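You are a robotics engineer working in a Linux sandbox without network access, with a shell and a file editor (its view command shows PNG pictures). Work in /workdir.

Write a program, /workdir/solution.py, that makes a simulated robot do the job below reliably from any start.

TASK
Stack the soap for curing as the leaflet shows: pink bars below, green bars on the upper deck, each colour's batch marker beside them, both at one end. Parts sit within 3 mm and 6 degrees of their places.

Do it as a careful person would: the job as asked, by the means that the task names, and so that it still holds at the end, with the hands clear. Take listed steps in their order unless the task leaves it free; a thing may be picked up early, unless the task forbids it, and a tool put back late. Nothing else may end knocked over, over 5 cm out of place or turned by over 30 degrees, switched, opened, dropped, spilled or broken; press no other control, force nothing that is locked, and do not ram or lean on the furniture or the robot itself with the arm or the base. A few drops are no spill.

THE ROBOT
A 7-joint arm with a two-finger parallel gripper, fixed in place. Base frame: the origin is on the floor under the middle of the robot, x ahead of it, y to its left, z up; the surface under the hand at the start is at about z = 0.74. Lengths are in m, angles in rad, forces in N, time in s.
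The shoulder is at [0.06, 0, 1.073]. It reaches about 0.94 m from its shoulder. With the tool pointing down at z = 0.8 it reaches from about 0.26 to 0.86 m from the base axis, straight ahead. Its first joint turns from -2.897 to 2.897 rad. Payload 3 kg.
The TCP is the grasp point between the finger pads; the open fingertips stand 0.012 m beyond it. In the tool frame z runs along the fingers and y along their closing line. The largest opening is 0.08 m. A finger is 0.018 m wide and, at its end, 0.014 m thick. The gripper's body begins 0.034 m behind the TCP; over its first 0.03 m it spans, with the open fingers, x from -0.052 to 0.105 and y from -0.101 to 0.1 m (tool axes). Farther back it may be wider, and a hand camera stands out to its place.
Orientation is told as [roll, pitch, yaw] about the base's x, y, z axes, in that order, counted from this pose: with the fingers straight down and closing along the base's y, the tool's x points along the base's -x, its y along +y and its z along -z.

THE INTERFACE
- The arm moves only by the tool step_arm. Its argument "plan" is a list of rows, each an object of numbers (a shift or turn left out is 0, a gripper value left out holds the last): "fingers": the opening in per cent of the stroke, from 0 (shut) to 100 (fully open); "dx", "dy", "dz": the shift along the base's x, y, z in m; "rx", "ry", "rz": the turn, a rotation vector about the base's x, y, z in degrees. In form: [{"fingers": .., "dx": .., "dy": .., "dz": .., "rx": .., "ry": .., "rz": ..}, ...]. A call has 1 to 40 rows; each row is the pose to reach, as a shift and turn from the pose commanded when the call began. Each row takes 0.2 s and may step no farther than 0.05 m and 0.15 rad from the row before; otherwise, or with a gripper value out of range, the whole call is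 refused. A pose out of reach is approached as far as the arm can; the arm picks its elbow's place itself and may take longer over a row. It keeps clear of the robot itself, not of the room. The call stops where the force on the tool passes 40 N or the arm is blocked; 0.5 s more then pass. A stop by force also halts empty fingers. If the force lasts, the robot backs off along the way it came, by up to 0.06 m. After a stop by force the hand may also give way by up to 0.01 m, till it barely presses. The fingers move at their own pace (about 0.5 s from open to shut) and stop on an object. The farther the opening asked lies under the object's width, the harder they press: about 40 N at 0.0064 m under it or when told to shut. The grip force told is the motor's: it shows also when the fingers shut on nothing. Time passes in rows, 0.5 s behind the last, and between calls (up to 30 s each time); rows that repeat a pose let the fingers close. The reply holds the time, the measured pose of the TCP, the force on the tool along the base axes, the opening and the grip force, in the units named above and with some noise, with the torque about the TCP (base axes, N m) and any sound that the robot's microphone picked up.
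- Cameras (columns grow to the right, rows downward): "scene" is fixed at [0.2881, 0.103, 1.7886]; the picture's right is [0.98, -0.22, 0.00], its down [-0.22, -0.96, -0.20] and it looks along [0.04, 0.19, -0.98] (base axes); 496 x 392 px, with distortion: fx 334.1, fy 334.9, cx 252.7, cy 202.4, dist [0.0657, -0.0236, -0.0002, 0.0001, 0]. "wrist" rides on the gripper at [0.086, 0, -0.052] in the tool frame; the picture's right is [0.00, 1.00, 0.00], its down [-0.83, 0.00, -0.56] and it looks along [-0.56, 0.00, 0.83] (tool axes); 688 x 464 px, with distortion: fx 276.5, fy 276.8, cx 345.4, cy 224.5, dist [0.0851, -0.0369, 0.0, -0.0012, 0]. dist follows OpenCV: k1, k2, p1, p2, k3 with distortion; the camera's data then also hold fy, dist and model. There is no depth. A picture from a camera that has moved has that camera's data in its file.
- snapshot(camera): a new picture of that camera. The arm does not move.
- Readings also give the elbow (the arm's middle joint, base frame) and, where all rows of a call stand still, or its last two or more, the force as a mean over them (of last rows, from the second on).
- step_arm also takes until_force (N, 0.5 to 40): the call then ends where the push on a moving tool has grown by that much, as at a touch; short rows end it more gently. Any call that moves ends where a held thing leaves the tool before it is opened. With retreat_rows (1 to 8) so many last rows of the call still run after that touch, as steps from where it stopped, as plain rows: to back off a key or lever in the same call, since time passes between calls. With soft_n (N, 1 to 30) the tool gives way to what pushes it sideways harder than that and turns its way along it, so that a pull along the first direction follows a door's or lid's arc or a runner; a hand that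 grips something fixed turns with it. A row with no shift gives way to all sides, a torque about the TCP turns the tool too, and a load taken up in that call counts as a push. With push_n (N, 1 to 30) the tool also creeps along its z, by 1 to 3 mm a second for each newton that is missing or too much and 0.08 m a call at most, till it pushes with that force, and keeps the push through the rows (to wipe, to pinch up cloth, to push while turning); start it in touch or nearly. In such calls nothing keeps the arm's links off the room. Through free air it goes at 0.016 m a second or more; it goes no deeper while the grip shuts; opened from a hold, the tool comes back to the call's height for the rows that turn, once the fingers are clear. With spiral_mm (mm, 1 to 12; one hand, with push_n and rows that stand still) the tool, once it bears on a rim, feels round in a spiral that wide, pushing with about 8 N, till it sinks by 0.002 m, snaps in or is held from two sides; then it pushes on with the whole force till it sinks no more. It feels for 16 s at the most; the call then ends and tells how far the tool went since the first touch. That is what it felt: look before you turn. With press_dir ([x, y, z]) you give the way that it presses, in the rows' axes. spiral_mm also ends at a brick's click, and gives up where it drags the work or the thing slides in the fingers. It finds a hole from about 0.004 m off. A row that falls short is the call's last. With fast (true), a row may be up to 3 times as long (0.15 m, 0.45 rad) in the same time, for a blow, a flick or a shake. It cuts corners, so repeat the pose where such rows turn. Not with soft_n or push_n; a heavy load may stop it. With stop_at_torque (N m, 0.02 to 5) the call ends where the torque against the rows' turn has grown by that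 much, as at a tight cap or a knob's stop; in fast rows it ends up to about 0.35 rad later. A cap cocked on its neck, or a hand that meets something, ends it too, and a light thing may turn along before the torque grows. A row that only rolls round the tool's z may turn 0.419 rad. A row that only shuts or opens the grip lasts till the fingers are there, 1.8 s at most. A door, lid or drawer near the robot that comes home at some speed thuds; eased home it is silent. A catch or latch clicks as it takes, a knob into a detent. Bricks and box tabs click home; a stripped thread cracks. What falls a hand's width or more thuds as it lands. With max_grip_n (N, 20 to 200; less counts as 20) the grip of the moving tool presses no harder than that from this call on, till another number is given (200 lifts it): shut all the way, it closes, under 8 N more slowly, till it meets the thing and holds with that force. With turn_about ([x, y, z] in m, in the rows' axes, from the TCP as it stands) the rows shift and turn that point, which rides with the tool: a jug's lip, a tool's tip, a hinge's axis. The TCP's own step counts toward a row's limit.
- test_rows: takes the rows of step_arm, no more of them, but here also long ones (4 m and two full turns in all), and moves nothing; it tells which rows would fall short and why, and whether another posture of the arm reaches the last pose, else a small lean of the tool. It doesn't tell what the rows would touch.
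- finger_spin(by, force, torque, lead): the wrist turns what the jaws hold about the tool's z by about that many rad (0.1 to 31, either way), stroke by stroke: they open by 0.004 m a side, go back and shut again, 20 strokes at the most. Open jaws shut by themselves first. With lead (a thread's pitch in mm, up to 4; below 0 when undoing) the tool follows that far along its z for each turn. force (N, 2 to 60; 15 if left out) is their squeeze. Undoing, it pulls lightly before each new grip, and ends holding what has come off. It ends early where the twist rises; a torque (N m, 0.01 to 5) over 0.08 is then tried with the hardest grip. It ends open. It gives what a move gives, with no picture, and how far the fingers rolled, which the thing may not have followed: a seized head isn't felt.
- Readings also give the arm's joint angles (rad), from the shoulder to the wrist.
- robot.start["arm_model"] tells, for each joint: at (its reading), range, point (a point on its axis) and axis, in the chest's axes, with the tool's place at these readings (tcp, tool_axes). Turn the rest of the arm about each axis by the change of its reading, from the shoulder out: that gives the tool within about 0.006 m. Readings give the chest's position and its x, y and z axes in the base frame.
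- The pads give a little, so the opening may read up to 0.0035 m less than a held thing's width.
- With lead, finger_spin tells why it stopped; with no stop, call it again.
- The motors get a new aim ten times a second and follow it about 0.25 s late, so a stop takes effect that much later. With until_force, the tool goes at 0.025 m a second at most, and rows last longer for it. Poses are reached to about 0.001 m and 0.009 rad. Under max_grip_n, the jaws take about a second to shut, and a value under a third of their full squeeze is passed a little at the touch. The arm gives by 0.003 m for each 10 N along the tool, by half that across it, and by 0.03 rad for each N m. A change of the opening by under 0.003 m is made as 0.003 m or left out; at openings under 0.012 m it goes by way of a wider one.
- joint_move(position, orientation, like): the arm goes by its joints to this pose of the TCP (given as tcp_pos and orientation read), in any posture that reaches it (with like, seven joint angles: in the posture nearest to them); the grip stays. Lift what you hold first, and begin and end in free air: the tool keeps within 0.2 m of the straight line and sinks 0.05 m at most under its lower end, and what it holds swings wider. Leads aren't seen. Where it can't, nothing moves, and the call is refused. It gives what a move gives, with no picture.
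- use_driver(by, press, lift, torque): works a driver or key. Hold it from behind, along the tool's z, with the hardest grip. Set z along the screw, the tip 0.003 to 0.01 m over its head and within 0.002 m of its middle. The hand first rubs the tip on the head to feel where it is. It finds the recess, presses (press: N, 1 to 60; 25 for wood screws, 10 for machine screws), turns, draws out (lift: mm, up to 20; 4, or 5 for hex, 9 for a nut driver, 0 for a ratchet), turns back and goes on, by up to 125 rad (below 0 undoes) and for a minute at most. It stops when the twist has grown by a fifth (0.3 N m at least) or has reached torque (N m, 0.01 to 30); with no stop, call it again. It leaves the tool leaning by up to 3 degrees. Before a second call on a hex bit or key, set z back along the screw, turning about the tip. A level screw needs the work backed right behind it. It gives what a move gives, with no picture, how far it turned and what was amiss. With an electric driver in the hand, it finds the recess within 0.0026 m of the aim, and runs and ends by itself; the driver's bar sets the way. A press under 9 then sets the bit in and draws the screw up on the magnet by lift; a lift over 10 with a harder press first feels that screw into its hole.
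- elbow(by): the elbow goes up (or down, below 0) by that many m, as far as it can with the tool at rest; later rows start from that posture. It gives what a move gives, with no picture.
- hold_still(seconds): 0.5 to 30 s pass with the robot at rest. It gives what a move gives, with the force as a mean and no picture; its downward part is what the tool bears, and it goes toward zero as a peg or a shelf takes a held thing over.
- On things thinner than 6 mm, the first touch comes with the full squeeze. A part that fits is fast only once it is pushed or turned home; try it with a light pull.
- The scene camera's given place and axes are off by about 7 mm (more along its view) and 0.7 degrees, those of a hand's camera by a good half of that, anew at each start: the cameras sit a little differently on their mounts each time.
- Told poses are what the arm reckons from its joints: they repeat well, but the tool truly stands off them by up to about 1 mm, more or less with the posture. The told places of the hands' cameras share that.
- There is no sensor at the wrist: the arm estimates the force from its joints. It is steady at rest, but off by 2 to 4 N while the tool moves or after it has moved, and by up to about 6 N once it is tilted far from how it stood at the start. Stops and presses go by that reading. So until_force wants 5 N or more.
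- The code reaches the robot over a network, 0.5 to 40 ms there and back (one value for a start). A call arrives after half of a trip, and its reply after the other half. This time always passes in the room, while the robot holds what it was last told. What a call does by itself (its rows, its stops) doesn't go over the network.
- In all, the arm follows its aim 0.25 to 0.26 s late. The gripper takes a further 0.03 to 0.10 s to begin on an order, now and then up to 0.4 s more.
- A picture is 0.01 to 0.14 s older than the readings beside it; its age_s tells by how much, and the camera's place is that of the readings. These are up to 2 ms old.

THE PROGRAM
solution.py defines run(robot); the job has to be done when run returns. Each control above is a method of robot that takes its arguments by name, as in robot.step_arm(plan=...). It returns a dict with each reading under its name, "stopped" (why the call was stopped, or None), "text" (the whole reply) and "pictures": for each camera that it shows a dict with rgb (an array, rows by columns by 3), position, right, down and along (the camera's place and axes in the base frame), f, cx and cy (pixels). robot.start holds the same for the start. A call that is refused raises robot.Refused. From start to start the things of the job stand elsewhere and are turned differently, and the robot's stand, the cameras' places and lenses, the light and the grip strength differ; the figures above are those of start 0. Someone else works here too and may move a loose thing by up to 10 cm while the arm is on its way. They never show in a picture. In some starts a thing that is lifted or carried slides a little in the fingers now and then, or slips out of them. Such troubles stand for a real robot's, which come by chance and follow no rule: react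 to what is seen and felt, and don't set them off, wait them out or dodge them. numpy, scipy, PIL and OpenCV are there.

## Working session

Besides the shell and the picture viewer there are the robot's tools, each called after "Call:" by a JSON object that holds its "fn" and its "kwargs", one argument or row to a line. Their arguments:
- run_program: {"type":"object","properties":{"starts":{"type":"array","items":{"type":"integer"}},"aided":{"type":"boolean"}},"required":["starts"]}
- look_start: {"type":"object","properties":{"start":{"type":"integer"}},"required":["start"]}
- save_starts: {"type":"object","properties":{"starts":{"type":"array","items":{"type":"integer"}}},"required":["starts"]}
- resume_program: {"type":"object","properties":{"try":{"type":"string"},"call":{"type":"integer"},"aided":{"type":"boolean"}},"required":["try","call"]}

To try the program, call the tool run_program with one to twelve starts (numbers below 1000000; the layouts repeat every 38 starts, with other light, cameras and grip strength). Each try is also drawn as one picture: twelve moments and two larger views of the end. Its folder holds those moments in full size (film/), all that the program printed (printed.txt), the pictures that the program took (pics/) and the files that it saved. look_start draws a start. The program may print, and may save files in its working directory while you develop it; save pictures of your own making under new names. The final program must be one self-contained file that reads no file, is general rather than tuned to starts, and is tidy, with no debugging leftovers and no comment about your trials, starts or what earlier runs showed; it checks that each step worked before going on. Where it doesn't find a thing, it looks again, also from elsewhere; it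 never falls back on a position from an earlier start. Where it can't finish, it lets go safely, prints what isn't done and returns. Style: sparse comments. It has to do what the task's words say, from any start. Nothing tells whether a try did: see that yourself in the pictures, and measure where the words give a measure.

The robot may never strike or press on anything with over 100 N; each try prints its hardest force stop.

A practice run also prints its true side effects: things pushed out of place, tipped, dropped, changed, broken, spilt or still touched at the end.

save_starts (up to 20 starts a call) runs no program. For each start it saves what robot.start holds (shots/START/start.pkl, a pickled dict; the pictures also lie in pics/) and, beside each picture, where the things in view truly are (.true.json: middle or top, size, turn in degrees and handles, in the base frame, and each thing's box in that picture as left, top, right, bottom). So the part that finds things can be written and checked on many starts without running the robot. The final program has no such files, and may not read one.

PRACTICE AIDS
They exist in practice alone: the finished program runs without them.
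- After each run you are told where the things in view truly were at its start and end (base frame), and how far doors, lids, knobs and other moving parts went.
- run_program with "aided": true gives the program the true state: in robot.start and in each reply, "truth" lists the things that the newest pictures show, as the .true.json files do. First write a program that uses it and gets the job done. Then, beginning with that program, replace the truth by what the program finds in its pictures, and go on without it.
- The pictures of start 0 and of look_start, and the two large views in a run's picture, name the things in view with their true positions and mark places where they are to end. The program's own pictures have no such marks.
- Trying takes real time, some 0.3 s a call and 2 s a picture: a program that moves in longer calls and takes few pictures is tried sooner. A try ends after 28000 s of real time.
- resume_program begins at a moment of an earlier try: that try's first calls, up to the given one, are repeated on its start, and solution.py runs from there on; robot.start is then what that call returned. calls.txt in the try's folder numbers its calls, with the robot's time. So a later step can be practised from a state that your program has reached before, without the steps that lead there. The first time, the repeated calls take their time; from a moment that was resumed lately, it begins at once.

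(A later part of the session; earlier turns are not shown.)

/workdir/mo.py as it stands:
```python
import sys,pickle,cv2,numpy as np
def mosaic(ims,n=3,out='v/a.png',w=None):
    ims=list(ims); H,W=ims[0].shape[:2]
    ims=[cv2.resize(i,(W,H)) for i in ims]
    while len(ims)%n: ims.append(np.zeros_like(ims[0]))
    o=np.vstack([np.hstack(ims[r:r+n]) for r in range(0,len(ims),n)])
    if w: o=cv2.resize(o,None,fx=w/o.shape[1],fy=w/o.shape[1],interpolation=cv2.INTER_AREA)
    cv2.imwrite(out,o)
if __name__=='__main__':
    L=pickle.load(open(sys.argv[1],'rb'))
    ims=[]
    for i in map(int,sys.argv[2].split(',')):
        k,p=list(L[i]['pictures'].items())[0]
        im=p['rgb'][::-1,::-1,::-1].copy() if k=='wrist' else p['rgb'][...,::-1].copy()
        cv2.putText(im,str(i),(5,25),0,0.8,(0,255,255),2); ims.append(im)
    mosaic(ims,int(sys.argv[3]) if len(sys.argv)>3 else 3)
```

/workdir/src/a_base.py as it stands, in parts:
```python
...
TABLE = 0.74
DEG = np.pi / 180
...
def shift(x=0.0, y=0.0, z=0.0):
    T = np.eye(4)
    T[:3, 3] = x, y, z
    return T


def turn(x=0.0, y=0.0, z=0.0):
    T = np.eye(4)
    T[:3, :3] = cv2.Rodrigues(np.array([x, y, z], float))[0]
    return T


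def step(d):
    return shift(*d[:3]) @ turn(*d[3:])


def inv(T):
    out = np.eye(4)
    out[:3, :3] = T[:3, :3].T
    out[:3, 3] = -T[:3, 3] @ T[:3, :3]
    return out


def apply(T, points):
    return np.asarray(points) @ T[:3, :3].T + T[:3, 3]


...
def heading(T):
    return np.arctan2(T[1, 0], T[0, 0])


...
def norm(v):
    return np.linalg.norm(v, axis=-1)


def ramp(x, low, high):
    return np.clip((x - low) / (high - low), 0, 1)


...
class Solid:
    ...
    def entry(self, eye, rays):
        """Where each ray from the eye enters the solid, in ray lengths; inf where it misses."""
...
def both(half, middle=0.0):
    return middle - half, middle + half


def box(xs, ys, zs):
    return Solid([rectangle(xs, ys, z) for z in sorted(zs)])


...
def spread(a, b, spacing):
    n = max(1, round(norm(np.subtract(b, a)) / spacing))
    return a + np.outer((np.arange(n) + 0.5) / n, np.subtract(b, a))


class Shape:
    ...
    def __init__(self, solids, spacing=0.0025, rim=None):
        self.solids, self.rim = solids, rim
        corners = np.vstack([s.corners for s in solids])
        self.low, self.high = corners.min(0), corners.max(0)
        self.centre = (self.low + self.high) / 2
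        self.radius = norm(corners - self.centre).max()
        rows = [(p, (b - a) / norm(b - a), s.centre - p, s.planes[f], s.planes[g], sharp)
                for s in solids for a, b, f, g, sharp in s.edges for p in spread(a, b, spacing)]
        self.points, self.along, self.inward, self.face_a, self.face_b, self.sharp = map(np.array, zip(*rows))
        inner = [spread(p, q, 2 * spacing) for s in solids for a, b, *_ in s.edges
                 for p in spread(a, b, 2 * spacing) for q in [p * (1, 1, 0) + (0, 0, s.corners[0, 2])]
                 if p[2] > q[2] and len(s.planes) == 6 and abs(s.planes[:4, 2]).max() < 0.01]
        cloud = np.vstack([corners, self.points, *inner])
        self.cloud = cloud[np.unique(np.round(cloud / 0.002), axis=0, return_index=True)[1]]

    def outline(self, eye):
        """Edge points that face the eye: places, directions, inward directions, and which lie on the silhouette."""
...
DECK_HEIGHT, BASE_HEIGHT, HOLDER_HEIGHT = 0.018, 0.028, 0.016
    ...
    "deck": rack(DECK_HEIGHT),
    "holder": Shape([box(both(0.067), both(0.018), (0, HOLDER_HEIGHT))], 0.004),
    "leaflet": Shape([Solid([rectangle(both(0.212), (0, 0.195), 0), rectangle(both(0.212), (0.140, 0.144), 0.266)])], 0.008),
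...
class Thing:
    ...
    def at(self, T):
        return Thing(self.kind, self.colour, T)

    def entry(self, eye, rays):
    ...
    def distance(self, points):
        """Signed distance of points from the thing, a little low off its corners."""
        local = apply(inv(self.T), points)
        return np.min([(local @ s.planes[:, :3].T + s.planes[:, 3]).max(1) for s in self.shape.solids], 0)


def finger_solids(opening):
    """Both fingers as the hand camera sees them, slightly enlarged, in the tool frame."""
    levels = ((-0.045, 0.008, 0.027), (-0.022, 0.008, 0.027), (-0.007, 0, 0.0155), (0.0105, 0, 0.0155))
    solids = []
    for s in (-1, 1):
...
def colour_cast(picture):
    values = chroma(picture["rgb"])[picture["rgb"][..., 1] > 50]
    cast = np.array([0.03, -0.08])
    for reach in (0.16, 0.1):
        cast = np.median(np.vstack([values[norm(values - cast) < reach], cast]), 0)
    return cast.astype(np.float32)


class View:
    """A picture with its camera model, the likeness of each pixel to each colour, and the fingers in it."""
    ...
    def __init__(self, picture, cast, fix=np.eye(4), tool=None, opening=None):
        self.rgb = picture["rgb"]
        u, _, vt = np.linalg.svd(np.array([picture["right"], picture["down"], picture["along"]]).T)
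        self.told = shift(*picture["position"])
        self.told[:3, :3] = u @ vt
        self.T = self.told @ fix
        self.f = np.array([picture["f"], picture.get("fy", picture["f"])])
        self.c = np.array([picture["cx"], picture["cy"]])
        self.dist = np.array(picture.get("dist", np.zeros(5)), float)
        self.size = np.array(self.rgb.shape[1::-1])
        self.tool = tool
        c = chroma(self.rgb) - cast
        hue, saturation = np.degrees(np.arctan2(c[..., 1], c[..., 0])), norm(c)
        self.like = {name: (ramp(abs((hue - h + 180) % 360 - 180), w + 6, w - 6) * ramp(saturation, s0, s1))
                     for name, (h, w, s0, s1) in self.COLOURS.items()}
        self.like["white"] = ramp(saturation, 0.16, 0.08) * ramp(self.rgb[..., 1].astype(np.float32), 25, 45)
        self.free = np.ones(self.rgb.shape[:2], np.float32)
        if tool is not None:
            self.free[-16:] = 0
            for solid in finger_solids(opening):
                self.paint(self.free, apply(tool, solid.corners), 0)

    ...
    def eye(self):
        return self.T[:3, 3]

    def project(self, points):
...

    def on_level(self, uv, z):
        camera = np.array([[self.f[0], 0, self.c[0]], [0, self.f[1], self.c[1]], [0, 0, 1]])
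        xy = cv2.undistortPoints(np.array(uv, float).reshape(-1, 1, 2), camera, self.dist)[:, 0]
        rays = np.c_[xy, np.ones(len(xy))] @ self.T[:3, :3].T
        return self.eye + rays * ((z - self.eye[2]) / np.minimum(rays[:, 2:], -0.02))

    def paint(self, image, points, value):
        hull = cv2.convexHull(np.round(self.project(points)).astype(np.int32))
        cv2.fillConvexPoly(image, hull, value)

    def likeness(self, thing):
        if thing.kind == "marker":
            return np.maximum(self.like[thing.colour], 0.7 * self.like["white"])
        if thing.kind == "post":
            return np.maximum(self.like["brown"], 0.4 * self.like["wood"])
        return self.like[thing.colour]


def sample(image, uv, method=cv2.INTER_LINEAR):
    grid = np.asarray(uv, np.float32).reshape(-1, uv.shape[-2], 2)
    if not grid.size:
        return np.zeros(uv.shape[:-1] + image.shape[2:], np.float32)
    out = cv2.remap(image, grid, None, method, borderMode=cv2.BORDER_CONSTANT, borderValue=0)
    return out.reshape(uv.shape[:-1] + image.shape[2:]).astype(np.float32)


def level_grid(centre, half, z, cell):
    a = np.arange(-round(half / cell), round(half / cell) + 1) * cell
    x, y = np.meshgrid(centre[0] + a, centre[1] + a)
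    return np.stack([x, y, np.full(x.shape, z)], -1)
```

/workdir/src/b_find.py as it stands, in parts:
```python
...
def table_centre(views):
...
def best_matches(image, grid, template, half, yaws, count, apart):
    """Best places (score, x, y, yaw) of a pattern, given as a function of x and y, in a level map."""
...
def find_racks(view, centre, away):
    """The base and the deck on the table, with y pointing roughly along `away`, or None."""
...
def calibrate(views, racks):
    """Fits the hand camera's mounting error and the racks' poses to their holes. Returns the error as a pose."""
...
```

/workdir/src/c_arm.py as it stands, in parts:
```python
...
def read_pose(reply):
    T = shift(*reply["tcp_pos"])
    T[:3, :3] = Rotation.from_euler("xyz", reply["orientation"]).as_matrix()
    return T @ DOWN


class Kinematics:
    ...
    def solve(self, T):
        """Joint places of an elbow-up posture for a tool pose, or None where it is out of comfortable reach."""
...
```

View /workdir/v/a.png

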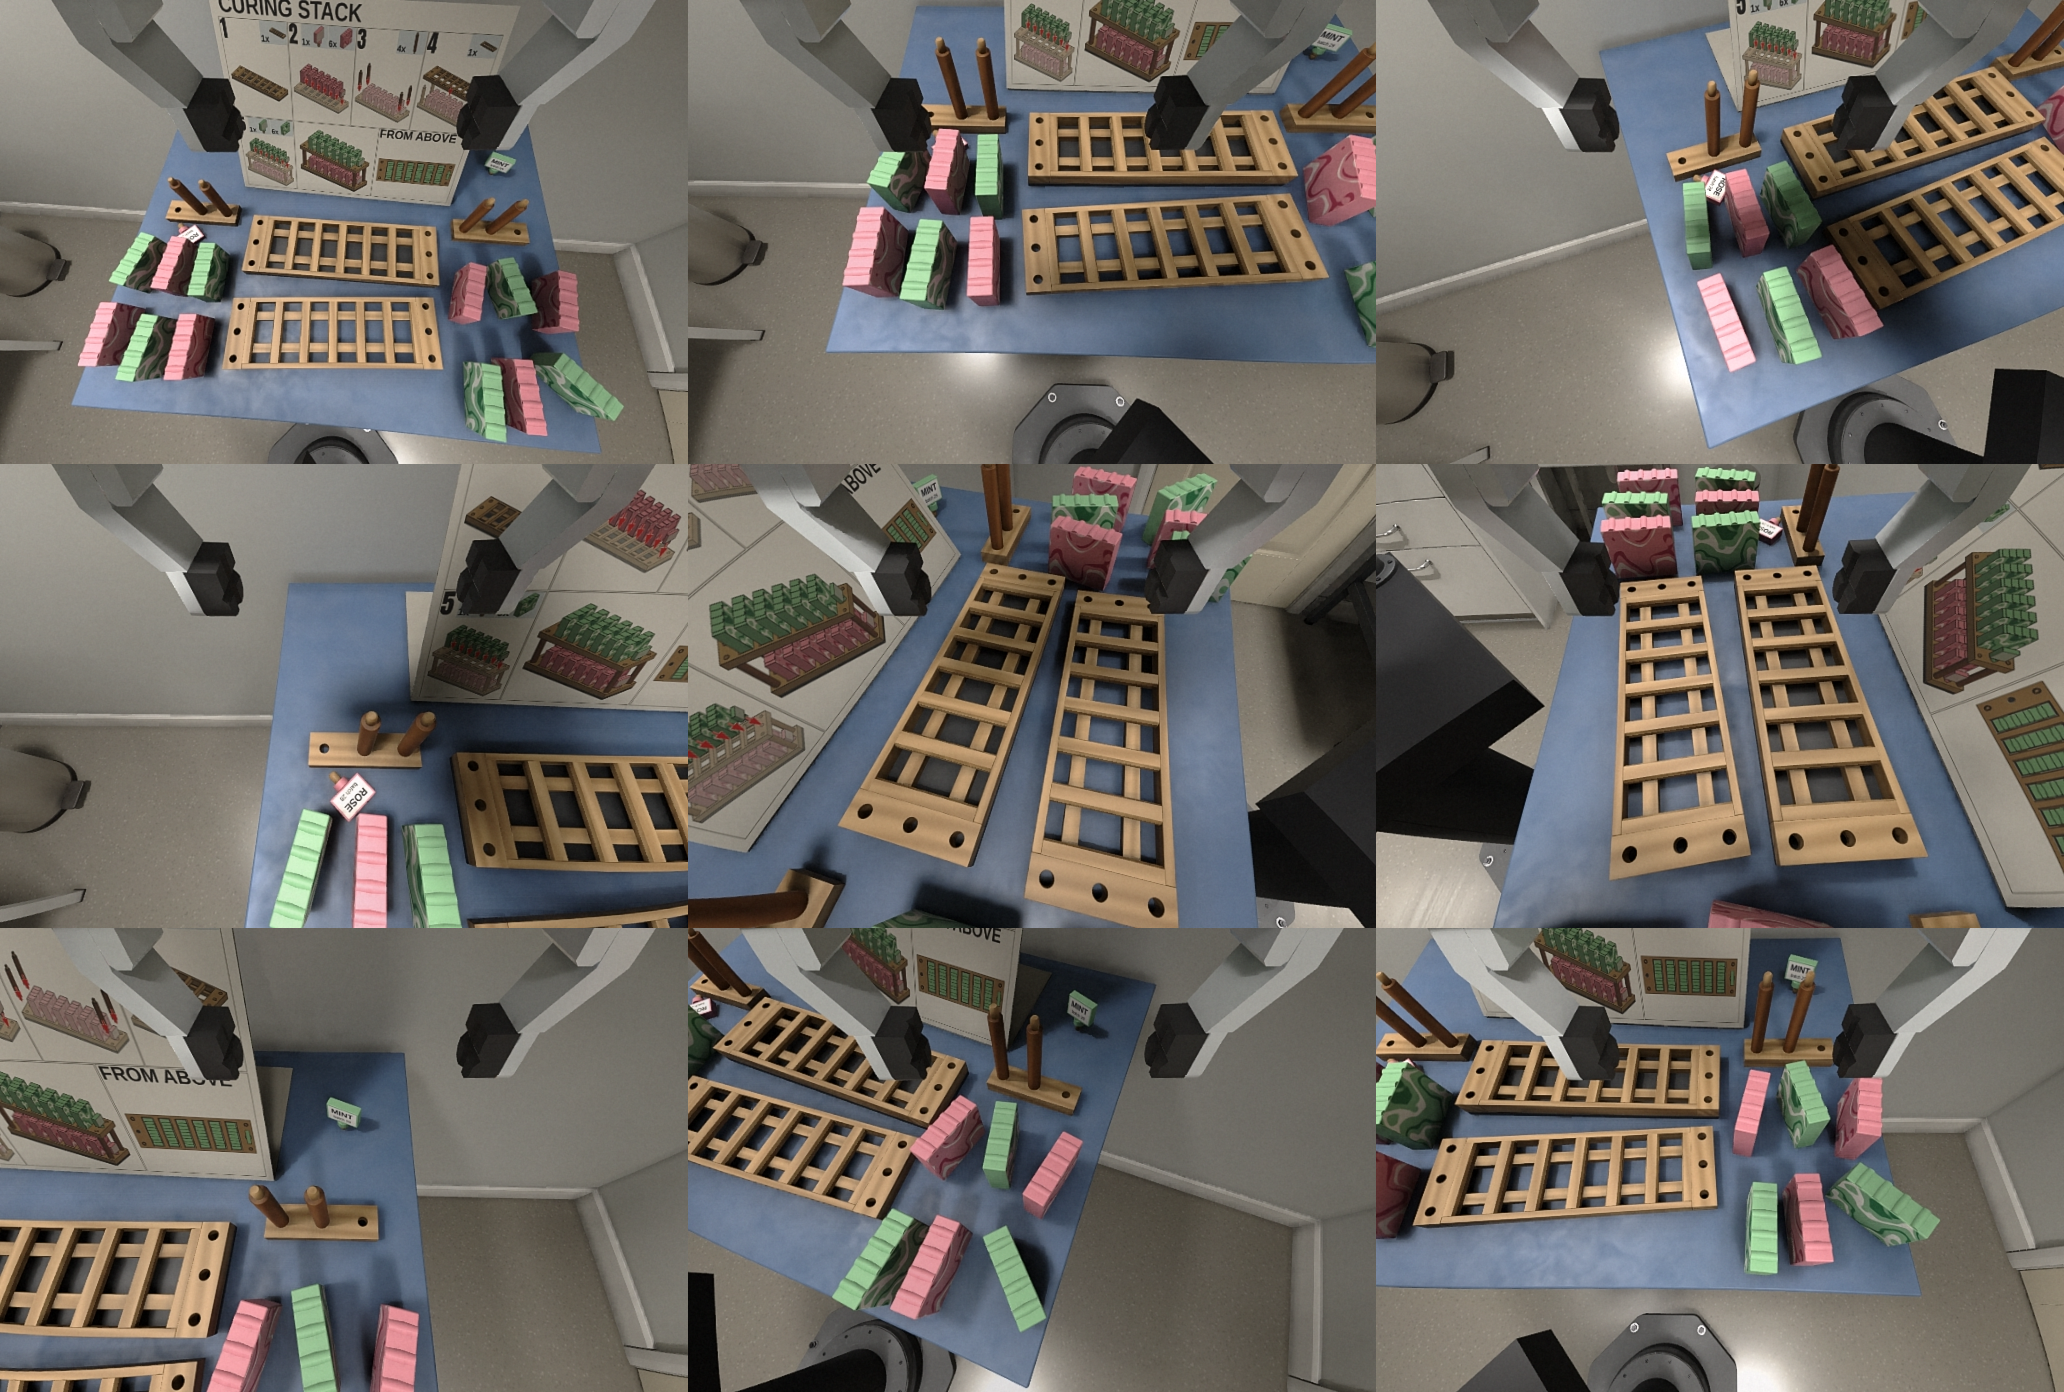

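```bash
cd /workdir && cat > dl.py <<'EOF'
# dev helpers: load logs
import pickle, cv2, numpy as np, json, glob, os
def dec(p):
    p=dict(p); 
    if p['rgb'].ndim<3 or p['rgb'].shape[-1]!=3: p['rgb']=cv2.imdecode(p['rgb'],1)
    return p
def load(path):
    L=pickle.load(open(path+'/log.pkl','rb')); out=[]; last=None
    for i,(name,kw,r) in enumerate(L):
        if 'tcp_pos' in r: last=r
        for k,p in r.get('pictures',{}).items():
            out.append((i,k,dec(p),last))
    return L,out
def truth(n):
    out={}
    for f in sorted(glob.glob(f'shots/{n}/pics/*.true.json')):
        for t in json.load(open(f))['things']: out[tuple(t['centre'])]=t
    return list(out.values())
def code(*names):
    g={}
    for n in names: exec(compile(open(f'/workdir/src/{n}.py').read(),f'src/{n}.py','exec'),g)
    return g
EOF
python -c "
from dl import *
for t in truth(0): print(t['name'],t['centre'],t['size'],t['yaw'],t['tilt'],t['foot_top_z'])
"; sed -n 1,60p cam.py
```

```text
rack base [0.413, 0.42, 0.754] [0.344, 0.11, 0.028] -45.0 0 [0.74, 0.768]
upper deck [0.31, 0.322, 0.749] [0.344, 0.11, 0.018] -41.0 0 [0.74, 0.758]
rack post [0.295, 0.623, 0.804] [0.018, 0.018, 0.121] 45.0 0 [0.743, 0.864]
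rack post [0.261, 0.657, 0.804] [0.018, 0.018, 0.121] 45.0 0 [0.743, 0.864]
rack post [0.616, 0.302, 0.804] [0.018, 0.018, 0.121] 45.0 0 [0.743, 0.864]
rack post [0.65, 0.268, 0.804] [0.018, 0.018, 0.121] 45.0 0 [0.743, 0.864]
pink soap bar [0.132, 0.448, 0.773] [0.088, 0.026, 0.066] -132.0 0 [0.74, 0.806]
pink soap bar [0.052, 0.541, 0.773] [0.088, 0.026, 0.066] 48.0 0 [0.74, 0.806]
pink soap bar [0.458, 0.086, 0.773] [0.088, 0.026, 0.066] -134.0 0 [0.74, 0.806]
pink soap bar [0.178, 0.574, 0.773] [0.088, 0.026, 0.066] 41.0 0 [0.74, 0.806]
pink soap bar [0.516, 0.221, 0.773] [0.088, 0.026, 0.066] 32.0 0 [0.74, 0.806]
pink soap bar [0.609, 0.125, 0.773] [0.088, 0.026, 0.066] 34.0 0 [0.74, 0.806]
pink batch marker [0.214, 0.639, 0.748] [0.044, 0.018, 0.051] 0.0 95 [0.737, 0.759]
green soap bar [0.086, 0.487, 0.773] [0.088, 0.026, 0.066] 42.0 0 [0.74, 0.806]
green soap bar [0.416, 0.113, 0.773] [0.088, 0.026, 0.066] 41.0 0 [0.74, 0.806]
green soap bar [0.527, 0.044, 0.773] [0.088, 0.026, 0.066] 92.0 0 [0.74, 0.806]
import numpy as np, cv2, pickle
from scipy.spatial.transform import Rotation as Rot
from scipy.optimize import least_squares
class Cam:
    def __init__(s,pic,corr=np.zeros(6)):
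        s.pic=pic; s.rgb=pic['rgb']
        R=np.array([pic['right'],pic['down'],pic['along']]).T
        u,_,vt=np.linalg.svd(R); s.R0=u@vt; s.p0=np.array(pic['position'])
        s.f=np.array([pic['f'],pic.get('fy',pic['f'])]); s.c=np.array([pic['cx'],pic['cy']]); s.d=np.array(pic['dist'])
        s.set(corr)
    def set(s,corr):
        s.p=s.p0+s.R0@corr[:3]; s.R=s.R0@Rot.from_rotvec(corr[3:6]).as_matrix()
        s.k=1+(corr[6] if len(corr)>6 else 0); s.dc=corr[7:9] if len(corr)>7 else 0
    def proj(s,P):
        q=(np.asarray(P)-s.p)@s.R; z=np.maximum(q[...,2],1e-4); x=q[...,0]/z; y=q[...,1]/z
        r=np.minimum(x*x+y*y,2.6); k1,k2,p1,p2,k3=s.d; g=1+r*(k1+r*(k2+r*k3))
        return np.stack([x*g+2*p1*x*y+p2*(r+2*x*x),y*g+p1*(r+2*y*y)+2*p2*x*y],-1)*s.f*s.k+s.c+s.dc
    def ray(s,uv):
        uv=np.asarray(uv,float); t=(uv-s.c-s.dc)/s.f/s.k; x,y=t[...,0].copy(),t[...,1].copy(); k1,k2,p1,p2,k3=s.d
        for _ in range(12):
            r=x*x+y*y; g=1+r*(k1+r*(k2+r*k3))
            x,y=(t[...,0]-2*p1*x*y-p2*(r+2*x*x))/g,(t[...,1]-p1*(r+2*y*y)-2*p2*x*y)/g
        return np.stack([x,y,np.ones_like(x)],-1)@s.R.T
    def onz(s,uv,z):
        d=s.ray(uv); return s.p+d*((z-s.p[2])/d[...,2])[...,None]
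    def sample(s,P,img=None):
        uv=s.proj(P).astype('f4'); return cv2.remap(s.rgb if img is None else img,uv[...,0],uv[...,1],cv2.INTER_CUBIC)
def Rz(a): return np.array([[np.cos(a),-np.sin(a),0],[np.sin(a),np.cos(a),0],[0,0,1]])
from lib0 import Rof
def mount(start):
    c=Cam(start['pictures']['wrist']); R=Rof(start['orientation'])
    return R.T@c.R0, R.T@(c.p0-start['tcp_pos'])
```

```bash
cd /workdir && python - <<'EOF'
import re
s=open('src/a_base.py').read()
s=s.replace("""        inner = [spread(p, q, 2 * spacing) for s in solids""","""        self.body = (self.points + 0.3 * self.inward)[::max(1, len(rows) // 150) | 1]
        inner = [spread(p, q, 2 * spacing) for s in solids""")
s=s.replace("""        self.rgb = picture["rgb"]
""","""        self.rgb = picture["rgb"]
        self.smooth = cv2.GaussianBlur(self.rgb, (0, 0), 0.6)
""")
s=s.replace("""    def likeness(self, thing):
        if thing.kind == "marker":
            return np.maximum(self.like[thing.colour], 0.7 * self.like["white"])
        if thing.kind == "post":
            return np.maximum(self.like["brown"], 0.4 * self.like["wood"])
        return self.like[thing.colour]
""","""    def likeness(self, thing, uv):
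        own = sample(self.like[thing.colour], uv)
        also, weight = {"marker": ("white", 0.7), "post": ("wood", 0.4)}.get(thing.kind, (None, 0))
        return np.maximum(own, weight * sample(self.like[also], uv)) if also else own

    def sees(self, points, things, depth=None):
        \"\"\"Which points lie in the picture with nothing before them (or before `depth` along their rays).\"\"\"
        keep = sample(self.free, self.project(points)) > 0.99
        rays = points[keep] - self.eye
        first = np.min([t.entry(self.eye, rays) for t in things] + [np.full(len(rays), np.inf)], 0)
        keep[keep] = first > (1 if depth is None else depth[keep]) - 0.0008 / norm(rays)
        return keep
""")
open('src/a_base.py','w').write(s)
EOF
cat > src/b_fit.py <<'EOF'


# ---------------------------------------------------------------- fitting shapes to pictures

def edge_matches(view, thing, others, reach):
    """Pairs a thing's visible edge points with colour edges: points, normals, matched pixels, weights, silhouette flags."""
    points, along, inward, rim = thing.shape.outline(apply(inv(thing.T), view.eye))
    keep = view.sees(apply(thing.T, points), [thing, *others])
    points, along, inward, rim = points[keep], along[keep], inward[keep], rim[keep]
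    if len(points) < 6:
        return None
    uv, ahead, inside = (view.project(apply(thing.T, points + d)) for d in (0, 1e-4 * along, 1e-2 * inward / 10))
    scale = view.f[0] / norm(apply(thing.T, points) - view.eye)
    length = norm(ahead - uv) + 1e-9
    normal = (ahead - uv)[:, ::-1] * (1, -1) / length[:, None]
    normal *= np.where(((inside - uv) * normal).sum(1) < 0, -1, 1)[:, None]
    pixels = np.maximum(1.2, reach * scale)[:, None]
    s = np.arange(-np.ceil(pixels.max()) - 2.5, np.ceil(pixels.max()) + 2.6, 0.5)
    line = uv[:, None] + s[:, None] * normal[:, None]
    colour, like, free = sample(view.smooth, line, cv2.INTER_CUBIC), view.likeness(thing, line), sample(view.free, line)
    change = norm(colour[:, 2:] - colour[:, :-2])
    here, before, after = change[:, 3:-3], change[:, 2:-4], change[:, 4:-2]
    inner, outer, s = like[:, 8:], like[:, :-8], s[4:-4]
    if thing.shape.rim is not None:
        fits = 1.0 * (colour[:, 6:-2, 0] > colour[:, 2:-6, 0]) * (0.1 + inner)
    else:
        fits = np.where(rim[:, None], (0.1 + inner) * (1 - 0.6 * outer), 0.4 * np.minimum(inner, outer))
    strength = np.minimum(here / (colour[:, 4:-4].mean(-1) + 25), 0.45) * fits * (here >= before) * (here > after)
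    strength *= (abs(s) <= pixels + 0.3) * (free[:, 4:-4] > 0.99)
    rows = np.arange(len(uv))
    best = rows, (strength * np.exp(-0.7 * (s / pixels) ** 2)).argmax(1)
    offset = s[best[1]] + 0.25 * np.clip((after[best] - before[best]) / (2 * here[best] - before[best] - after[best] + 1e-6), -1, 1)
    weight = ramp(strength[best], 0.01, 0.12) * ramp(length / scale, 2e-5, 5e-5)
    return points, normal, uv + offset[:, None] * normal, weight, rim & (length / scale > 4e-5)


def fit(thing, views, others, freedom, reaches=(0.004, 0.002, 0.001), frame=None):
    """Moves a thing onto its edges in the pictures and returns the share of its outline that meets an edge.

    `freedom` tells how far it may plausibly shift and turn along the axes of `frame` (default: level, at its middle).
    """
    frame = shift(*thing.centre) if frame is None else frame
    local, freedom = inv(frame) @ thing.T, np.array(freedom, float)
    axes = np.diag(freedom)[freedom > 0]
    x = np.zeros(len(axes))

    def errors(x):
        T = frame @ step(x @ axes) @ local
        return np.concatenate([((view.project(apply(T, m[0])) - m[2]) * m[1]).sum(1) for view, m in matches])

    for reach in reaches:
        matches = [(view, m) for view in views for m in [edge_matches(view, thing, others, reach)] if m]
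        if not matches:
            return 0.0
        weight, rim = (np.concatenate([m[k] for _, m in matches]) for k in (3, 4))
        pixel = np.concatenate([np.full(len(m[0]), norm(thing.centre - view.eye) / view.f[0]) for view, m in matches])
        now = errors(x)
        J = np.array([(errors(x + d) - now) / 1e-3 for d in 1e-3 * np.eye(len(x))]).reshape(len(x), len(now)).T
        start, left = x, now
        for width in (0.6, 0.4, 0.25, 0.25):
            w = 0.25 * weight / (1 + (left / np.maximum(0.5, width * reach / pixel)) ** 2) ** 2
            x = start - np.linalg.solve(J.T @ (w[:, None] * J) + np.eye(len(x)), J.T @ (w * now) + start)
            left = now + J @ (x - start)
        thing.T = frame @ step(x @ axes) @ local
    met = ramp(weight, 0, 0.5) * (abs(left) < np.maximum(0.9, 0.0006 / pixel))
    return met[rim].sum() / (rim.sum() + 5)


def filling(thing, views, others):
    """How much of a thing shows its colour where it should, and how much of it is in view (1 for a whole view)."""
    points = apply(thing.T, thing.shape.body)
    values = [view.likeness(thing, view.project(points[view.sees(points, others, thing.entry(view.eye, points - view.eye))]))
              for view in views]
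    values = np.concatenate(values)
    return values.sum() / max(len(values), 1), len(values) / len(points)


ON_TABLE = (0.01, 0.01, 0, 0, 0, 0.2)
LOOSE = (0.01, 0.01, 0.01, 0.2, 0.2, 0.2)
EOF
cat > src/b_detect.py <<'EOF'


# ---------------------------------------------------------------- finding the other things

# Resting poses on the table, each with the height at which it is looked for.
RESTS = {
    "bar": [(shift(), 0.064), (shift(-0.033, 0, 0.013) @ turn(y=90 * DEG), 0.026), (shift(0, 0.033, 0.044) @ turn(x=90 * DEG), 0.088)],
    "marker": [(shift(), 0.051), (shift(-0.025, 0, 0.0105) @ turn(y=95 * DEG), 0.0125)],
    "post": [(shift(z=0.003), 0.095), (shift(-0.06, 0, 0.009) @ turn(y=90 * DEG), 0.010)],
    "holder": [(shift(), HOLDER_HEIGHT)],
}


def level_map(views, probe, grid, known):
    """How well the views agree that each point of a level grid has the probe's colour, known things left aside."""
    total, count = np.zeros(grid.shape[:2]), np.zeros(grid.shape[:2])
    for view in views:
        free = view.free.copy()
        for thing in known:
            if thing.centre[2] + thing.shape.radius > grid[0, 0, 2] and thing.kind not in ("base", "deck", "holder"):
                for solid in thing.shape.solids:
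                    corners = apply(thing.T, solid.corners)
                    if corners[:, 2].max() > grid[0, 0, 2] - 0.004:
                        view.paint(free, np.c_[corners[:, :2], np.maximum(corners[:, 2], grid[0, 0, 2])], 0)
        uv = view.project(grid)
        sight = view.eye - grid
        weight = sample(free, uv) * ramp(sight[..., 2] / norm(sight), 0.25, 0.5)
        total += weight * view.likeness(probe, uv)
        count += weight
    return total / (count + 0.05)


def candidates(views, kind, colour, rest, centre, half, known, count, floor=TABLE):
    T, level = rest
    probe = Thing(kind, colour, T)
    grid = level_grid(centre, half, floor + level, 0.002)
    image = ramp(level_map(views, probe, grid, known), 0.3, 0.9).astype(np.float32)

    def pattern(x, y):
        gap = probe.distance(np.c_[x.ravel(), y.ravel(), np.full(x.size, level - 0.003)]).reshape(x.shape)
        inside = gap < 0
        distance = cv2.distanceTransform((~inside).astype(np.uint8), cv2.DIST_L2, 3) * 0.002
        ring = (distance > 0.003) & (distance < 0.011)
        return inside / inside.sum() - 0.8 * ring / ring.sum()

    upright = T[2, 2] > 0.9
    yaws = np.arange(0, 1 if kind == "post" and upright else 360 if kind == "marker" and not upright else 180, 5) * DEG
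    reach = 0.025 if kind == "post" and upright else probe.shape.radius + 0.012
    return [probe.at(shift(x, y, floor) @ turn(z=yaw) @ T)
            for score, x, y, yaw in best_matches(image, grid, pattern, reach, yaws, count, 0.02) if score > 0.25]
EOF
cat > t2.py <<'EOF'
import sys,time
from dl import *
globals().update(code('a_base','b_find','b_fit','b_detect','c_arm'))
def survey(n):
    f=f'/tmp/sv{n}.pkl'
    L,P=load(f'runs/007_start{n}')
    cast=colour_cast(P[1][2]) if P[1][1]=='wrist' else colour_cast(P[0][2])
    views=[View(p,cast,tool=read_pose(l),opening=l['width']) for i,k,p,l in P[2:]]
    if os.path.exists(f): fix,Tb,Td=pickle.load(open(f,'rb')); base,deck=Thing('base','wood',Tb),Thing('deck','wood',Td)
    else:
        sc=[View(p,colour_cast(p)) for i,k,p,l in P[:2] if k=='scene']
        centre=table_centre(sc); away=centre-(0.06,0,0); away[2]=0; away/=norm(away)
        base,deck=find_racks(views[0],centre,away); fix=calibrate(views,[base,deck]); pickle.dump((fix,base.T,deck.T),open(f,'wb'))
    for v in views: v.T=v.told@fix
    return views,base,deck
def draw(view,things,col=(0,255,255),k=1):
    im=cv2.resize(view.rgb[...,::-1],None,fx=k,fy=k,interpolation=cv2.INTER_CUBIC)
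    for t in things:
        p=t.shape.outline(apply(inv(t.T),view.eye))[0]; w=apply(t.T,p); w=w[view.sees(w,things)]
        for u,v in (view.project(w)+0.5)*k-0.5: im[int(np.clip(round(v),0,im.shape[0]-1)),int(np.clip(round(u),0,im.shape[1]-1))]=col
    return im[::-1,::-1].copy()
if __name__=='__main__':
  for n in map(int,sys.argv[1:]):
    views,base,deck=survey(n); tr=truth(n)
    centre=apply(base.T,(0,0,0))
    known=[base,deck]
    for kind,colour,cnt in (('post','brown',6),('bar','pink',8),('bar','green',8),('marker','pink',3),('marker','green',3),('holder','wood',4)):
        t0=time.time(); c=candidates(views,kind,colour,RESTS[kind][0],centre,0.5,known,cnt); t1=time.time()
        print(kind,colour,'%.1fs'%(t1-t0))
        for t in c:
            o=[k for k in known+c if k is not t]
            c0=t.centre
            s=fit(t,views,o,ON_TABLE); f=filling(t,views,o)
            d=min(tr,key=lambda q:norm(q['centre'][:2]-t.centre[:2]))
            print('  ',np.round(t.centre,4),'%6.1f'%(heading(t.T)/DEG),'mv %.1f sup %.2f fill %.2f n %.1f'%(1000*norm(t.centre-c0),s,*f),'|',d['name'],np.round(1000*(t.centre-d['centre'])[:2],1),round((heading(t.T)/DEG+90-d['yaw']+90)%180-90,1))
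            if s>0.5: known.append(t)
        print('   %.1fs'%(time.time()-t1))
EOF
python t2.py 3
```

```text
post brown 0.2sTraceback (most recent call last):
  File "/workdir/t2.py", line 33, in <module>
    s=fit(t,views,o,ON_TABLE); f=filling(t,views,o)
                                 ~~~~~~~^^^^^^^^^^^
  File "src/b_fit.py", line 72, in filling
    values = [view.likeness(thing, view.project(points[view.sees(points, others, thing.entry(view.eye, points - view.eye))]))
              ~~~~~~~~~~~~~^^^^^^^^^^^^^^^^^^^^^^^^^^^^^^^^^^^^^^^^^^^^^^^^^^^^^^^^^^^^^^^^^^^^^^^^^^^^^^^^^^^^^^^^^^^^^^^^^^
  File "src/a_base.py", line 338, in likeness
    own = sample(self.like[thing.colour], uv)
  File "src/a_base.py", line 352, in sample
    grid = np.asarray(uv, np.float32).reshape(-1, uv.shape[-2], 2)
ValueError: cannot reshape array of size 0 into shape (0,2)
```

```bash
cd /workdir && python - <<'EOF'
s=open('src/a_base.py').read()
s=s.replace("""    grid = np.asarray(uv, np.float32).reshape(-1, uv.shape[-2], 2)
    if not grid.size:
        return np.zeros(uv.shape[:-1] + image.shape[2:], np.float32)
""","""    if not uv.size:
        return np.zeros(uv.shape[:-1] + image.shape[2:], np.float32)
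    grid = np.asarray(uv, np.float32).reshape(-1, uv.shape[-2], 2)
""")
open('src/a_base.py','w').write(s)
EOF
python t2.py 3
```

```text
post brown 0.2s
   [0.7226 0.3372 0.8035]    3.4 mv 0.7 sup 0.82 fill 0.79 n 4.8 | rack post [0.6 0.2] 48.4
   [0.7564 0.3032 0.8035]   -0.5 mv 1.3 sup 0.87 fill 0.85 n 4.1 | rack post [0.4 0.2] 44.5
   [0.4019 0.6585 0.8035]   -2.0 mv 1.2 sup 0.84 fill 0.75 n 5.1 | rack post [0.9 0.5] 43.0
   [0.3675 0.692  0.8035]   -3.8 mv 1.7 sup 0.85 fill 0.77 n 4.3 | rack post [0.5 0. ] 41.2
   [0.3707 0.6483 0.8035]   -1.7 mv 0.2 sup 0.19 fill 0.39 n 6.7 | rack post [-30.3  -9.7] 43.3
   [0.7131 0.3086 0.8035]    0.6 mv 0.4 sup 0.25 fill 0.41 n 6.1 | rack post [ -8.9 -28.4] 45.6
   0.3s
bar pink 0.7s
   [0.7216 0.1677 0.773 ]  137.0 mv 1.2 sup 0.69 fill 0.95 n 2.9 | pink soap bar [ 0.6 -0.3] -0.0
   [0.2862 0.5993 0.773 ]  134.3 mv 1.7 sup 0.52 fill 0.85 n 5.5 | pink soap bar [0.2 0.3] -0.7
   [0.1484 0.5642 0.773 ]  102.5 mv 1.8 sup 0.61 fill 0.93 n 3.5 | pink soap bar [0.4 0.2] -0.5
   [0.2312 0.4584 0.773 ]  139.6 mv 0.5 sup 0.66 fill 0.99 n 4.3 | pink soap bar [0.2 0.4] 0.6
   [0.5858 0.1354 0.773 ]  125.9 mv 1.4 sup 0.57 fill 0.90 n 3.7 | pink soap bar [0.8 0.4] -0.1
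   [0.6606 0.2825 0.773 ]  131.2 mv 2.0 sup 0.59 fill 0.99 n 6.5 | pink soap bar [0.6 0.5] 0.2
   [0.6012 0.5744 0.773 ]   20.4 mv 0.5 sup 0.30 fill 0.63 n 8.1 | rack base [109.2 131.4] -24.6
   [0.7079 0.153  0.773 ]  137.2 mv 1.3 sup 0.38 fill 0.73 n 3.9 | pink soap bar [-13.1 -15. ] 0.2
   0.4s
bar green 0.7s
   [0.2562 0.6794 0.773 ]  159.8 mv 1.0 sup 0.69 fill 0.92 n 2.6 | pink soap bar [-29.8  80.4] 24.8
   [0.1792 0.4973 0.773 ]  138.9 mv 1.0 sup 0.61 fill 0.84 n 3.7 | green soap bar [0.2 0.3] 1.9
   [0.7056 0.2175 0.773 ]  130.7 mv 1.4 sup 0.67 fill 0.93 n 4.0 | pink soap bar [-15.4  49.5] -6.3
   [0.6247 0.0902 0.773 ]  148.8 mv 0.3 sup 0.65 fill 0.90 n 3.3 | green soap bar [0.7 0.2] -0.2
   [0.3314 0.568  0.773 ]  133.0 mv 0.9 sup 0.58 fill 0.90 n 7.0 | pink soap bar [ 45.4 -31. ] -2.0
   [0.5527 0.1714 0.773 ]  135.4 mv 1.1 sup 0.59 fill 0.96 n 3.8 | green soap bar [ 0.7 -0.6] -0.6
   [0.2482 0.6577 0.773 ]  159.7 mv 0.9 sup 0.31 fill 0.68 n 3.2 | pink soap bar [-37.8  58.7] 24.7
   [0.2632 0.698  0.773 ]  159.5 mv 0.7 sup 0.41 fill 0.76 n 2.7 | pink soap bar [-22.8  99. ] 24.5
   0.5s
marker pink 0.7s
   [0.439  0.7726 0.7655]   22.0 mv 2.1 sup 0.78 fill 0.75 n 4.0 | pink batch marker [ 1.  -0.4] -1.0
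   [0.5816 0.1528 0.7655]  131.7 mv 1.9 sup 0.18 fill 0.54 n 1.4 | pink soap bar [-3.4 17.8] 5.7
   [0.6066 0.126  0.7655]  126.8 mv 2.0 sup 0.36 fill 0.25 n 1.1 | pink soap bar [21.6 -9. ] 0.8
   0.1s
marker green 0.7s
   [0.8837 0.3156 0.7655]  132.7 mv 1.5 sup 0.84 fill 0.75 n 2.2 | rack post [127.7  12.6] -2.3
   [0.8689 0.3022 0.7655]  131.6 mv 2.2 sup 0.32 fill 0.28 n 5.0 | rack post [112.9  -0.8] -3.4
   [0.5335 0.1767 0.7655]  135.8 mv 0.9 sup 0.34 fill 0.56 n 3.0 | green soap bar [-18.5   4.7] -0.2
   0.1s
holder wood 0.7s
   [0.3669 0.6901 0.748 ]  134.9 mv 1.7 sup 0.60 fill 0.91 n 5.3 | rack post [-0.1 -1.9] -0.1
   [0.7546 0.3025 0.748 ]  135.0 mv 1.9 sup 0.50 fill 0.94 n 3.6 | rack post [-1.4 -0.5] -0.0
   [0.4985 0.2047 0.748 ]   45.0 mv 0.3 sup 0.04 fill 0.08 n 0.8 | green soap bar [-53.5  32.7] 89.0
   [0.5155 0.2215 0.748 ]   46.0 mv 1.3 sup 0.04 fill 0.04 n 1.1 | green soap bar [-36.5  49.5] -90.0
   0.2s
```

```bash
cd /workdir && cat > t3.py <<'EOF'
from t2 import *
from mo import mosaic
views,base,deck=survey(3)
centre=apply(base.T,(0,0,0)); known=[base,deck]
for kind,colour,cnt in (('post','brown',4),('bar','pink',6),('bar','green',6),('marker','pink',1),('marker','green',1),('holder','wood',2)):
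    c=candidates(views,kind,colour,RESTS[kind][0],centre,0.5,known,cnt); known+=c
for t in known[2:]:
    o=[k for k in known if k is not t]; s=fit(t,views,o,ON_TABLE); print(t,'%.2f'%s,'%.2f %.1f'%filling(t,views,o),end='; ')
def crop(v,t,h=0.09):
    im=draw(v,known,k=4); u=v.project(t.centre); u=((v.size-1-u)*4).astype(int); 
    im=cv2.copyMakeBorder(im,400,400,400,400,0)
    return im[u[1]+400-250:u[1]+400+250,u[0]+400-330:u[0]+400+330]
mosaic([crop(views[3],known[-2]),crop(views[6],known[-1]),crop(views[1],known[8]),crop(views[3],known[-4]),crop(views[6],known[-3]),crop(views[7],known[6])],3)
EOF
python t3.py
```

```text
post 0.91 0.84 5.6; post 0.92 0.89 5.0; post 0.90 0.81 6.0; post 0.96 0.79 5.5; pink bar 0.71 0.98 3.4; pink bar 0.59 0.95 4.9; pink bar 0.64 0.97 3.4; pink bar 0.66 0.99 4.3; pink bar 0.62 0.97 3.4; pink bar 0.59 0.99 6.5; green bar 0.70 0.92 3.3; green bar 0.61 0.84 3.7; green bar 0.67 0.93 4.0; green bar 0.65 0.90 3.3; green bar 0.58 0.90 7.0; green bar 0.59 0.96 3.8; pink marker 0.78 0.75 4.0; green marker 0.83 0.80 4.9; holder 0.60 0.91 5.2; holder 0.50 0.94 3.6; 
```

View /workdir/v/a.png

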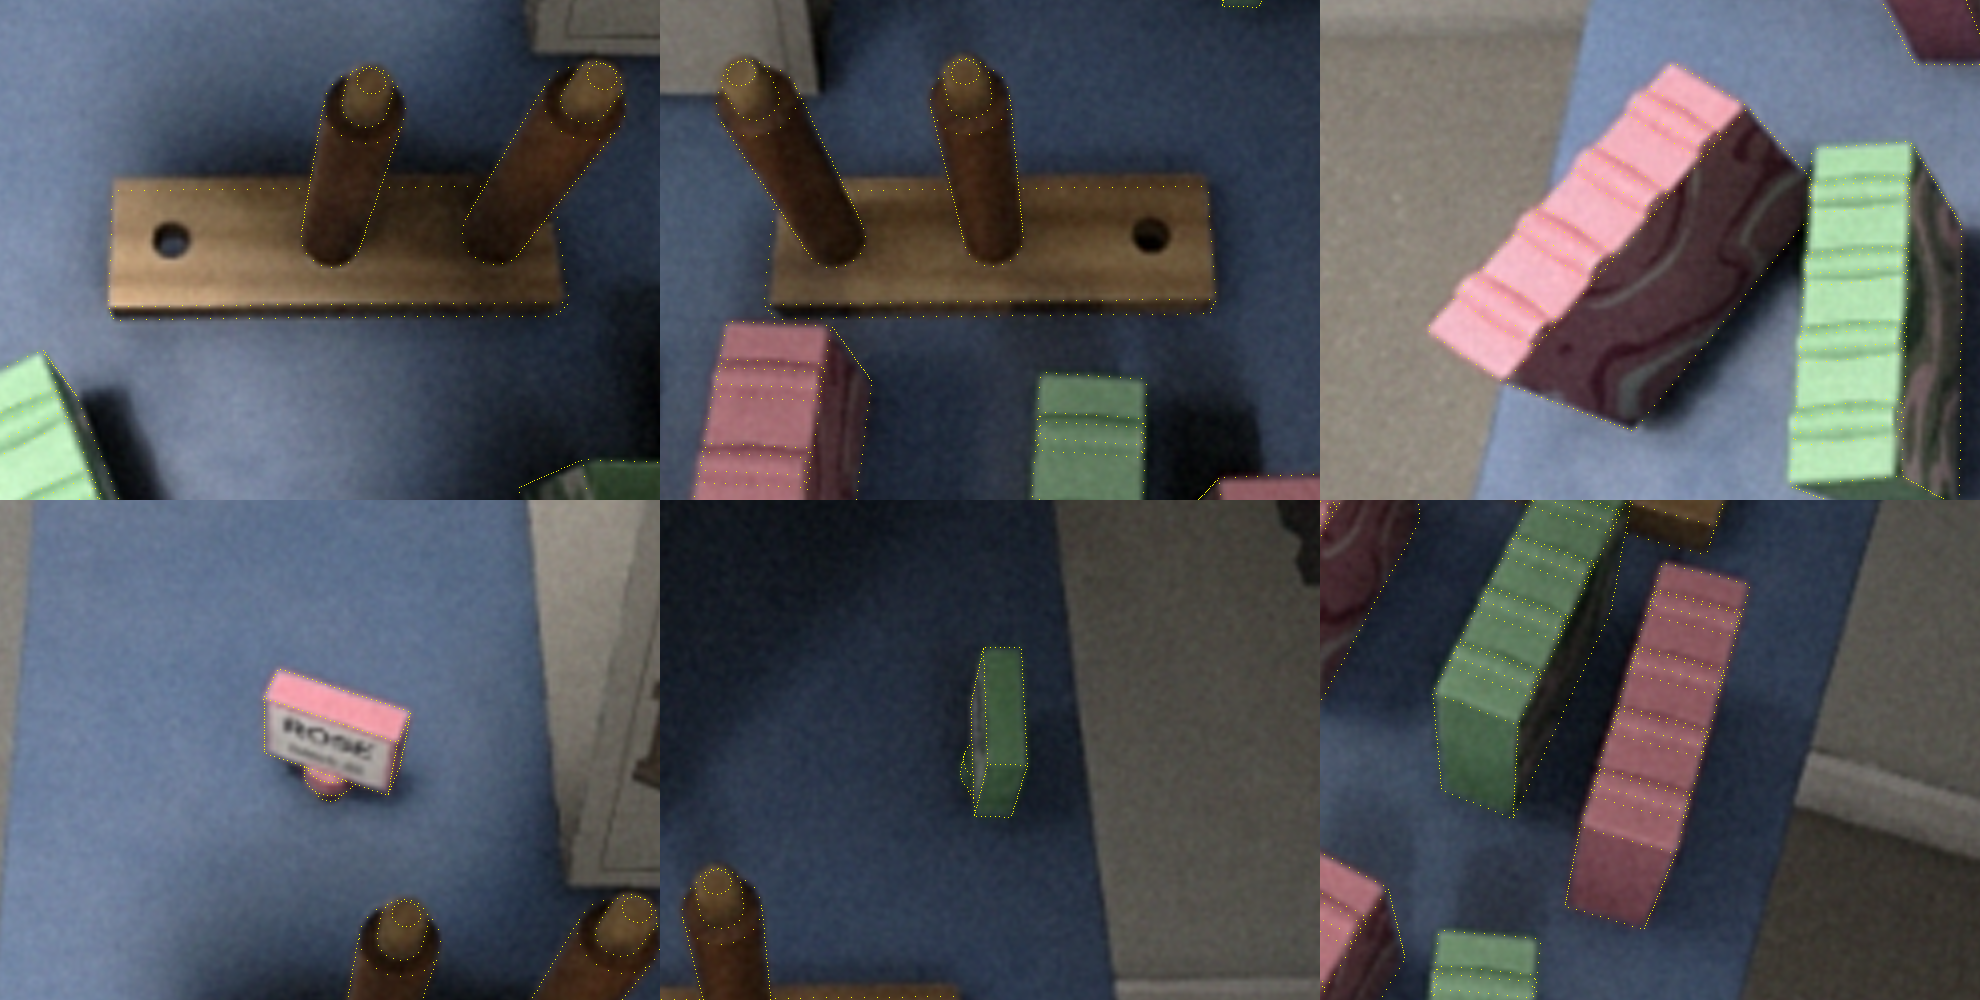

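```bash
cd /workdir && python - <<'EOF'
s=open('src/a_base.py').read()
s=s.replace('box(both(0.067), both(0.018), (0, HOLDER_HEIGHT))','box(both(0.0675), both(0.020), (0, HOLDER_HEIGHT))')
s=s.replace("""        return np.min([(local @ s.planes[:, :3].T + s.planes[:, 3]).max(1) for s in self.shape.solids], 0)
""","""        return np.min([(local @ s.planes[:, :3].T + s.planes[:, 3]).max(1) for s in self.shape.solids], 0)

    def overlaps(self, other):
        if norm(self.centre - other.centre) > self.shape.radius + other.shape.radius:
            return False
        return any(a.distance(apply(b.T, b.shape.body)).min() < -0.001 for a, b in ((self, other), (other, self)))
""")
open('src/a_base.py','w').write(s)
s=open('src/b_fit.py').read()
s=s.replace("""1e-2 * inward / 10))""","""1e-3 * inward))""")
s=s.replace("""    pixels = np.maximum(""","""    if len(thing.shape.solids) > 1 and thing.shape.rim is None:
        rim = rim & np.isinf(thing.entry(view.eye, view.rays(uv - 1.5 * normal)))
    pixels = np.maximum(""")
open('src/b_fit.py','w').write(s)
s=open('src/a_base.py').read()
s=s.replace("""    def on_level(self, uv, z):
""","""    def rays(self, uv):
""").replace("""        rays = np.c_[xy, np.ones(len(xy))] @ self.T[:3, :3].T
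""","""        return np.c_[xy, np.ones(len(xy))] @ self.T[:3, :3].T

    def on_level(self, uv, z):
        rays = self.rays(uv)
""")
open('src/a_base.py','w').write(s)
s=open('src/b_detect.py').read()
s=s.replace("""    return [probe.at(shift(x, y, floor) @ turn(z=yaw) @ T)
""","""    return [(score, probe.at(shift(x, y, floor) @ turn(z=yaw) @ T))
""")
s+='''

def find_leaflet(views, base):
    def pattern(x, y):
        sheet = (abs(x) < 0.208) & (abs(y - 0.012) < 0.008)
        before = (abs(x) < 0.208) & (abs(y + 0.010) < 0.006)
        beside = (abs(abs(x) - 0.228) < 0.010) & (abs(y - 0.012) < 0.012)
        return sheet / sheet.sum() - 0.5 * before / before.sum() - 0.5 * beside / beside.sum()

    leaflet = Thing("leaflet", "white", np.eye(4))
    grid = level_grid(apply(base.T, (0, 0.12, 0)), 0.36, TABLE, 0.003)
    image = level_map(views, leaflet, grid, []).astype(np.float32)
    (score, x, y, yaw), = best_matches(image, grid, pattern, 0.25, heading(base.T) + np.arange(-40, 41) * DEG, 1, 0)
    leaflet.T = shift(x, y, TABLE) @ turn(z=yaw)
    return leaflet if score > 0.45 else None


def search(views, wanted, known, centre, half):
    """Looks for things, given as a list of (kind, colour), besides the known ones. Returns those found."""
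    wanted, found = list(wanted), []
    for attempt in range(3):
        offers = sorted((offer for kind, colour in set(wanted) for rest in RESTS[kind][:3 if attempt else 1]
                         for offer in candidates(views, kind, colour, rest, centre, half, known + found, wanted.count((kind, colour)) + 2)),
                        key=lambda offer: -offer[0])
        likely = []
        for score, thing in offers:
            if score > 0.5 and not any(thing.overlaps(t) for t in known + found + likely):
                likely.append(thing)
        rated = []
        for _, thing in offers:
            if not any(thing.overlaps(t) for t in known + found):
                others = known + found + [t for t in likely if t is not thing and not t.overlaps(thing)]
                support, (fill, seen) = fit(thing, views, others, ON_TABLE), filling(thing, views, others)
                if DEBUG: print('     ', attempt, thing, np.round(thing.centre, 3), '%.2f sup %.2f fill %.2f seen %.1f' % (_, support, fill, seen))
                if support > 0.5 and fill > 0.55 and seen > 0.6:
                    rated.append((support * fill, thing))
        for _, thing in sorted(rated, key=lambda r: -r[0]):
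            if (thing.kind, thing.colour) in wanted and not any(thing.overlaps(t) for t in known + found):
                wanted.remove((thing.kind, thing.colour))
                found.append(thing)
                thing.q = _
        if not wanted:
            break
    return found
DEBUG = False
'''
open('src/b_detect.py','w').write(s)
EOF
cat > t3.py <<'EOF'
from t2 import *
from mo import mosaic
import t2
W=[('post','brown')]*4+[('bar','pink')]*6+[('bar','green')]*6+[('marker','pink'),('marker','green')]+[('holder','wood')]*2
ims=[]
if sys.argv[1]=='d': search.__globals__['DEBUG']=True; sys.argv.pop(1)
for n in map(int,sys.argv[1:]):
    views,base,deck=survey(n); tr=truth(n); t0=time.time()
    lf=find_leaflet(views,base)
    known=[base,deck,lf]
    f=search(views,W,known,apply(base.T,(0,0,0)),0.5)
    e=[]
    for t in f:
        d=min(tr,key=lambda q:norm(q['centre'][:2]-t.centre[:2]))
        if t.kind in d['name'] and (t.colour in d['name'] or t.kind=='post') and norm(d['centre'][:2]-t.centre[:2])<0.02: e.append((1000*norm((t.centre-d['centre'])[:2]),0 if t.kind=='post' else abs((heading(t.T)/DEG+90-d['yaw']+90)%180-90)))
    print(n,len(f),'%.1fs'%(time.time()-t0),len(e),'of',len(tr)-2,np.round(np.max(e,0),1),{k:round(min([t.q for t in f if t.kind==k]),2) for k in RESTS})
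    ims.append(draw(views[0],known+f))
    pickle.dump([(t.kind,t.colour,t.T) for t in known+f],open(f'/tmp/world{n}.pkl','wb'))
mosaic(ims,min(3,len(ims)))
EOF
python t3.py 0 2 3 5 6 7 9 10 13 14 17 18
```

```text
Traceback (most recent call last):
  File "/workdir/t3.py", line 16, in <module>
    print(n,len(f),'%.1fs'%(time.time()-t0),len(e),'of',len(tr)-2,np.round(np.max(e,0),1),{k:round(min([t.q for t in f if t.kind==k]),2) for k in RESTS})
                                                                                                   ~~~^^^^^^^^^^^^^^^^^^^^^^^^^^^^^^^
ValueError: min() iterable argument is empty
```

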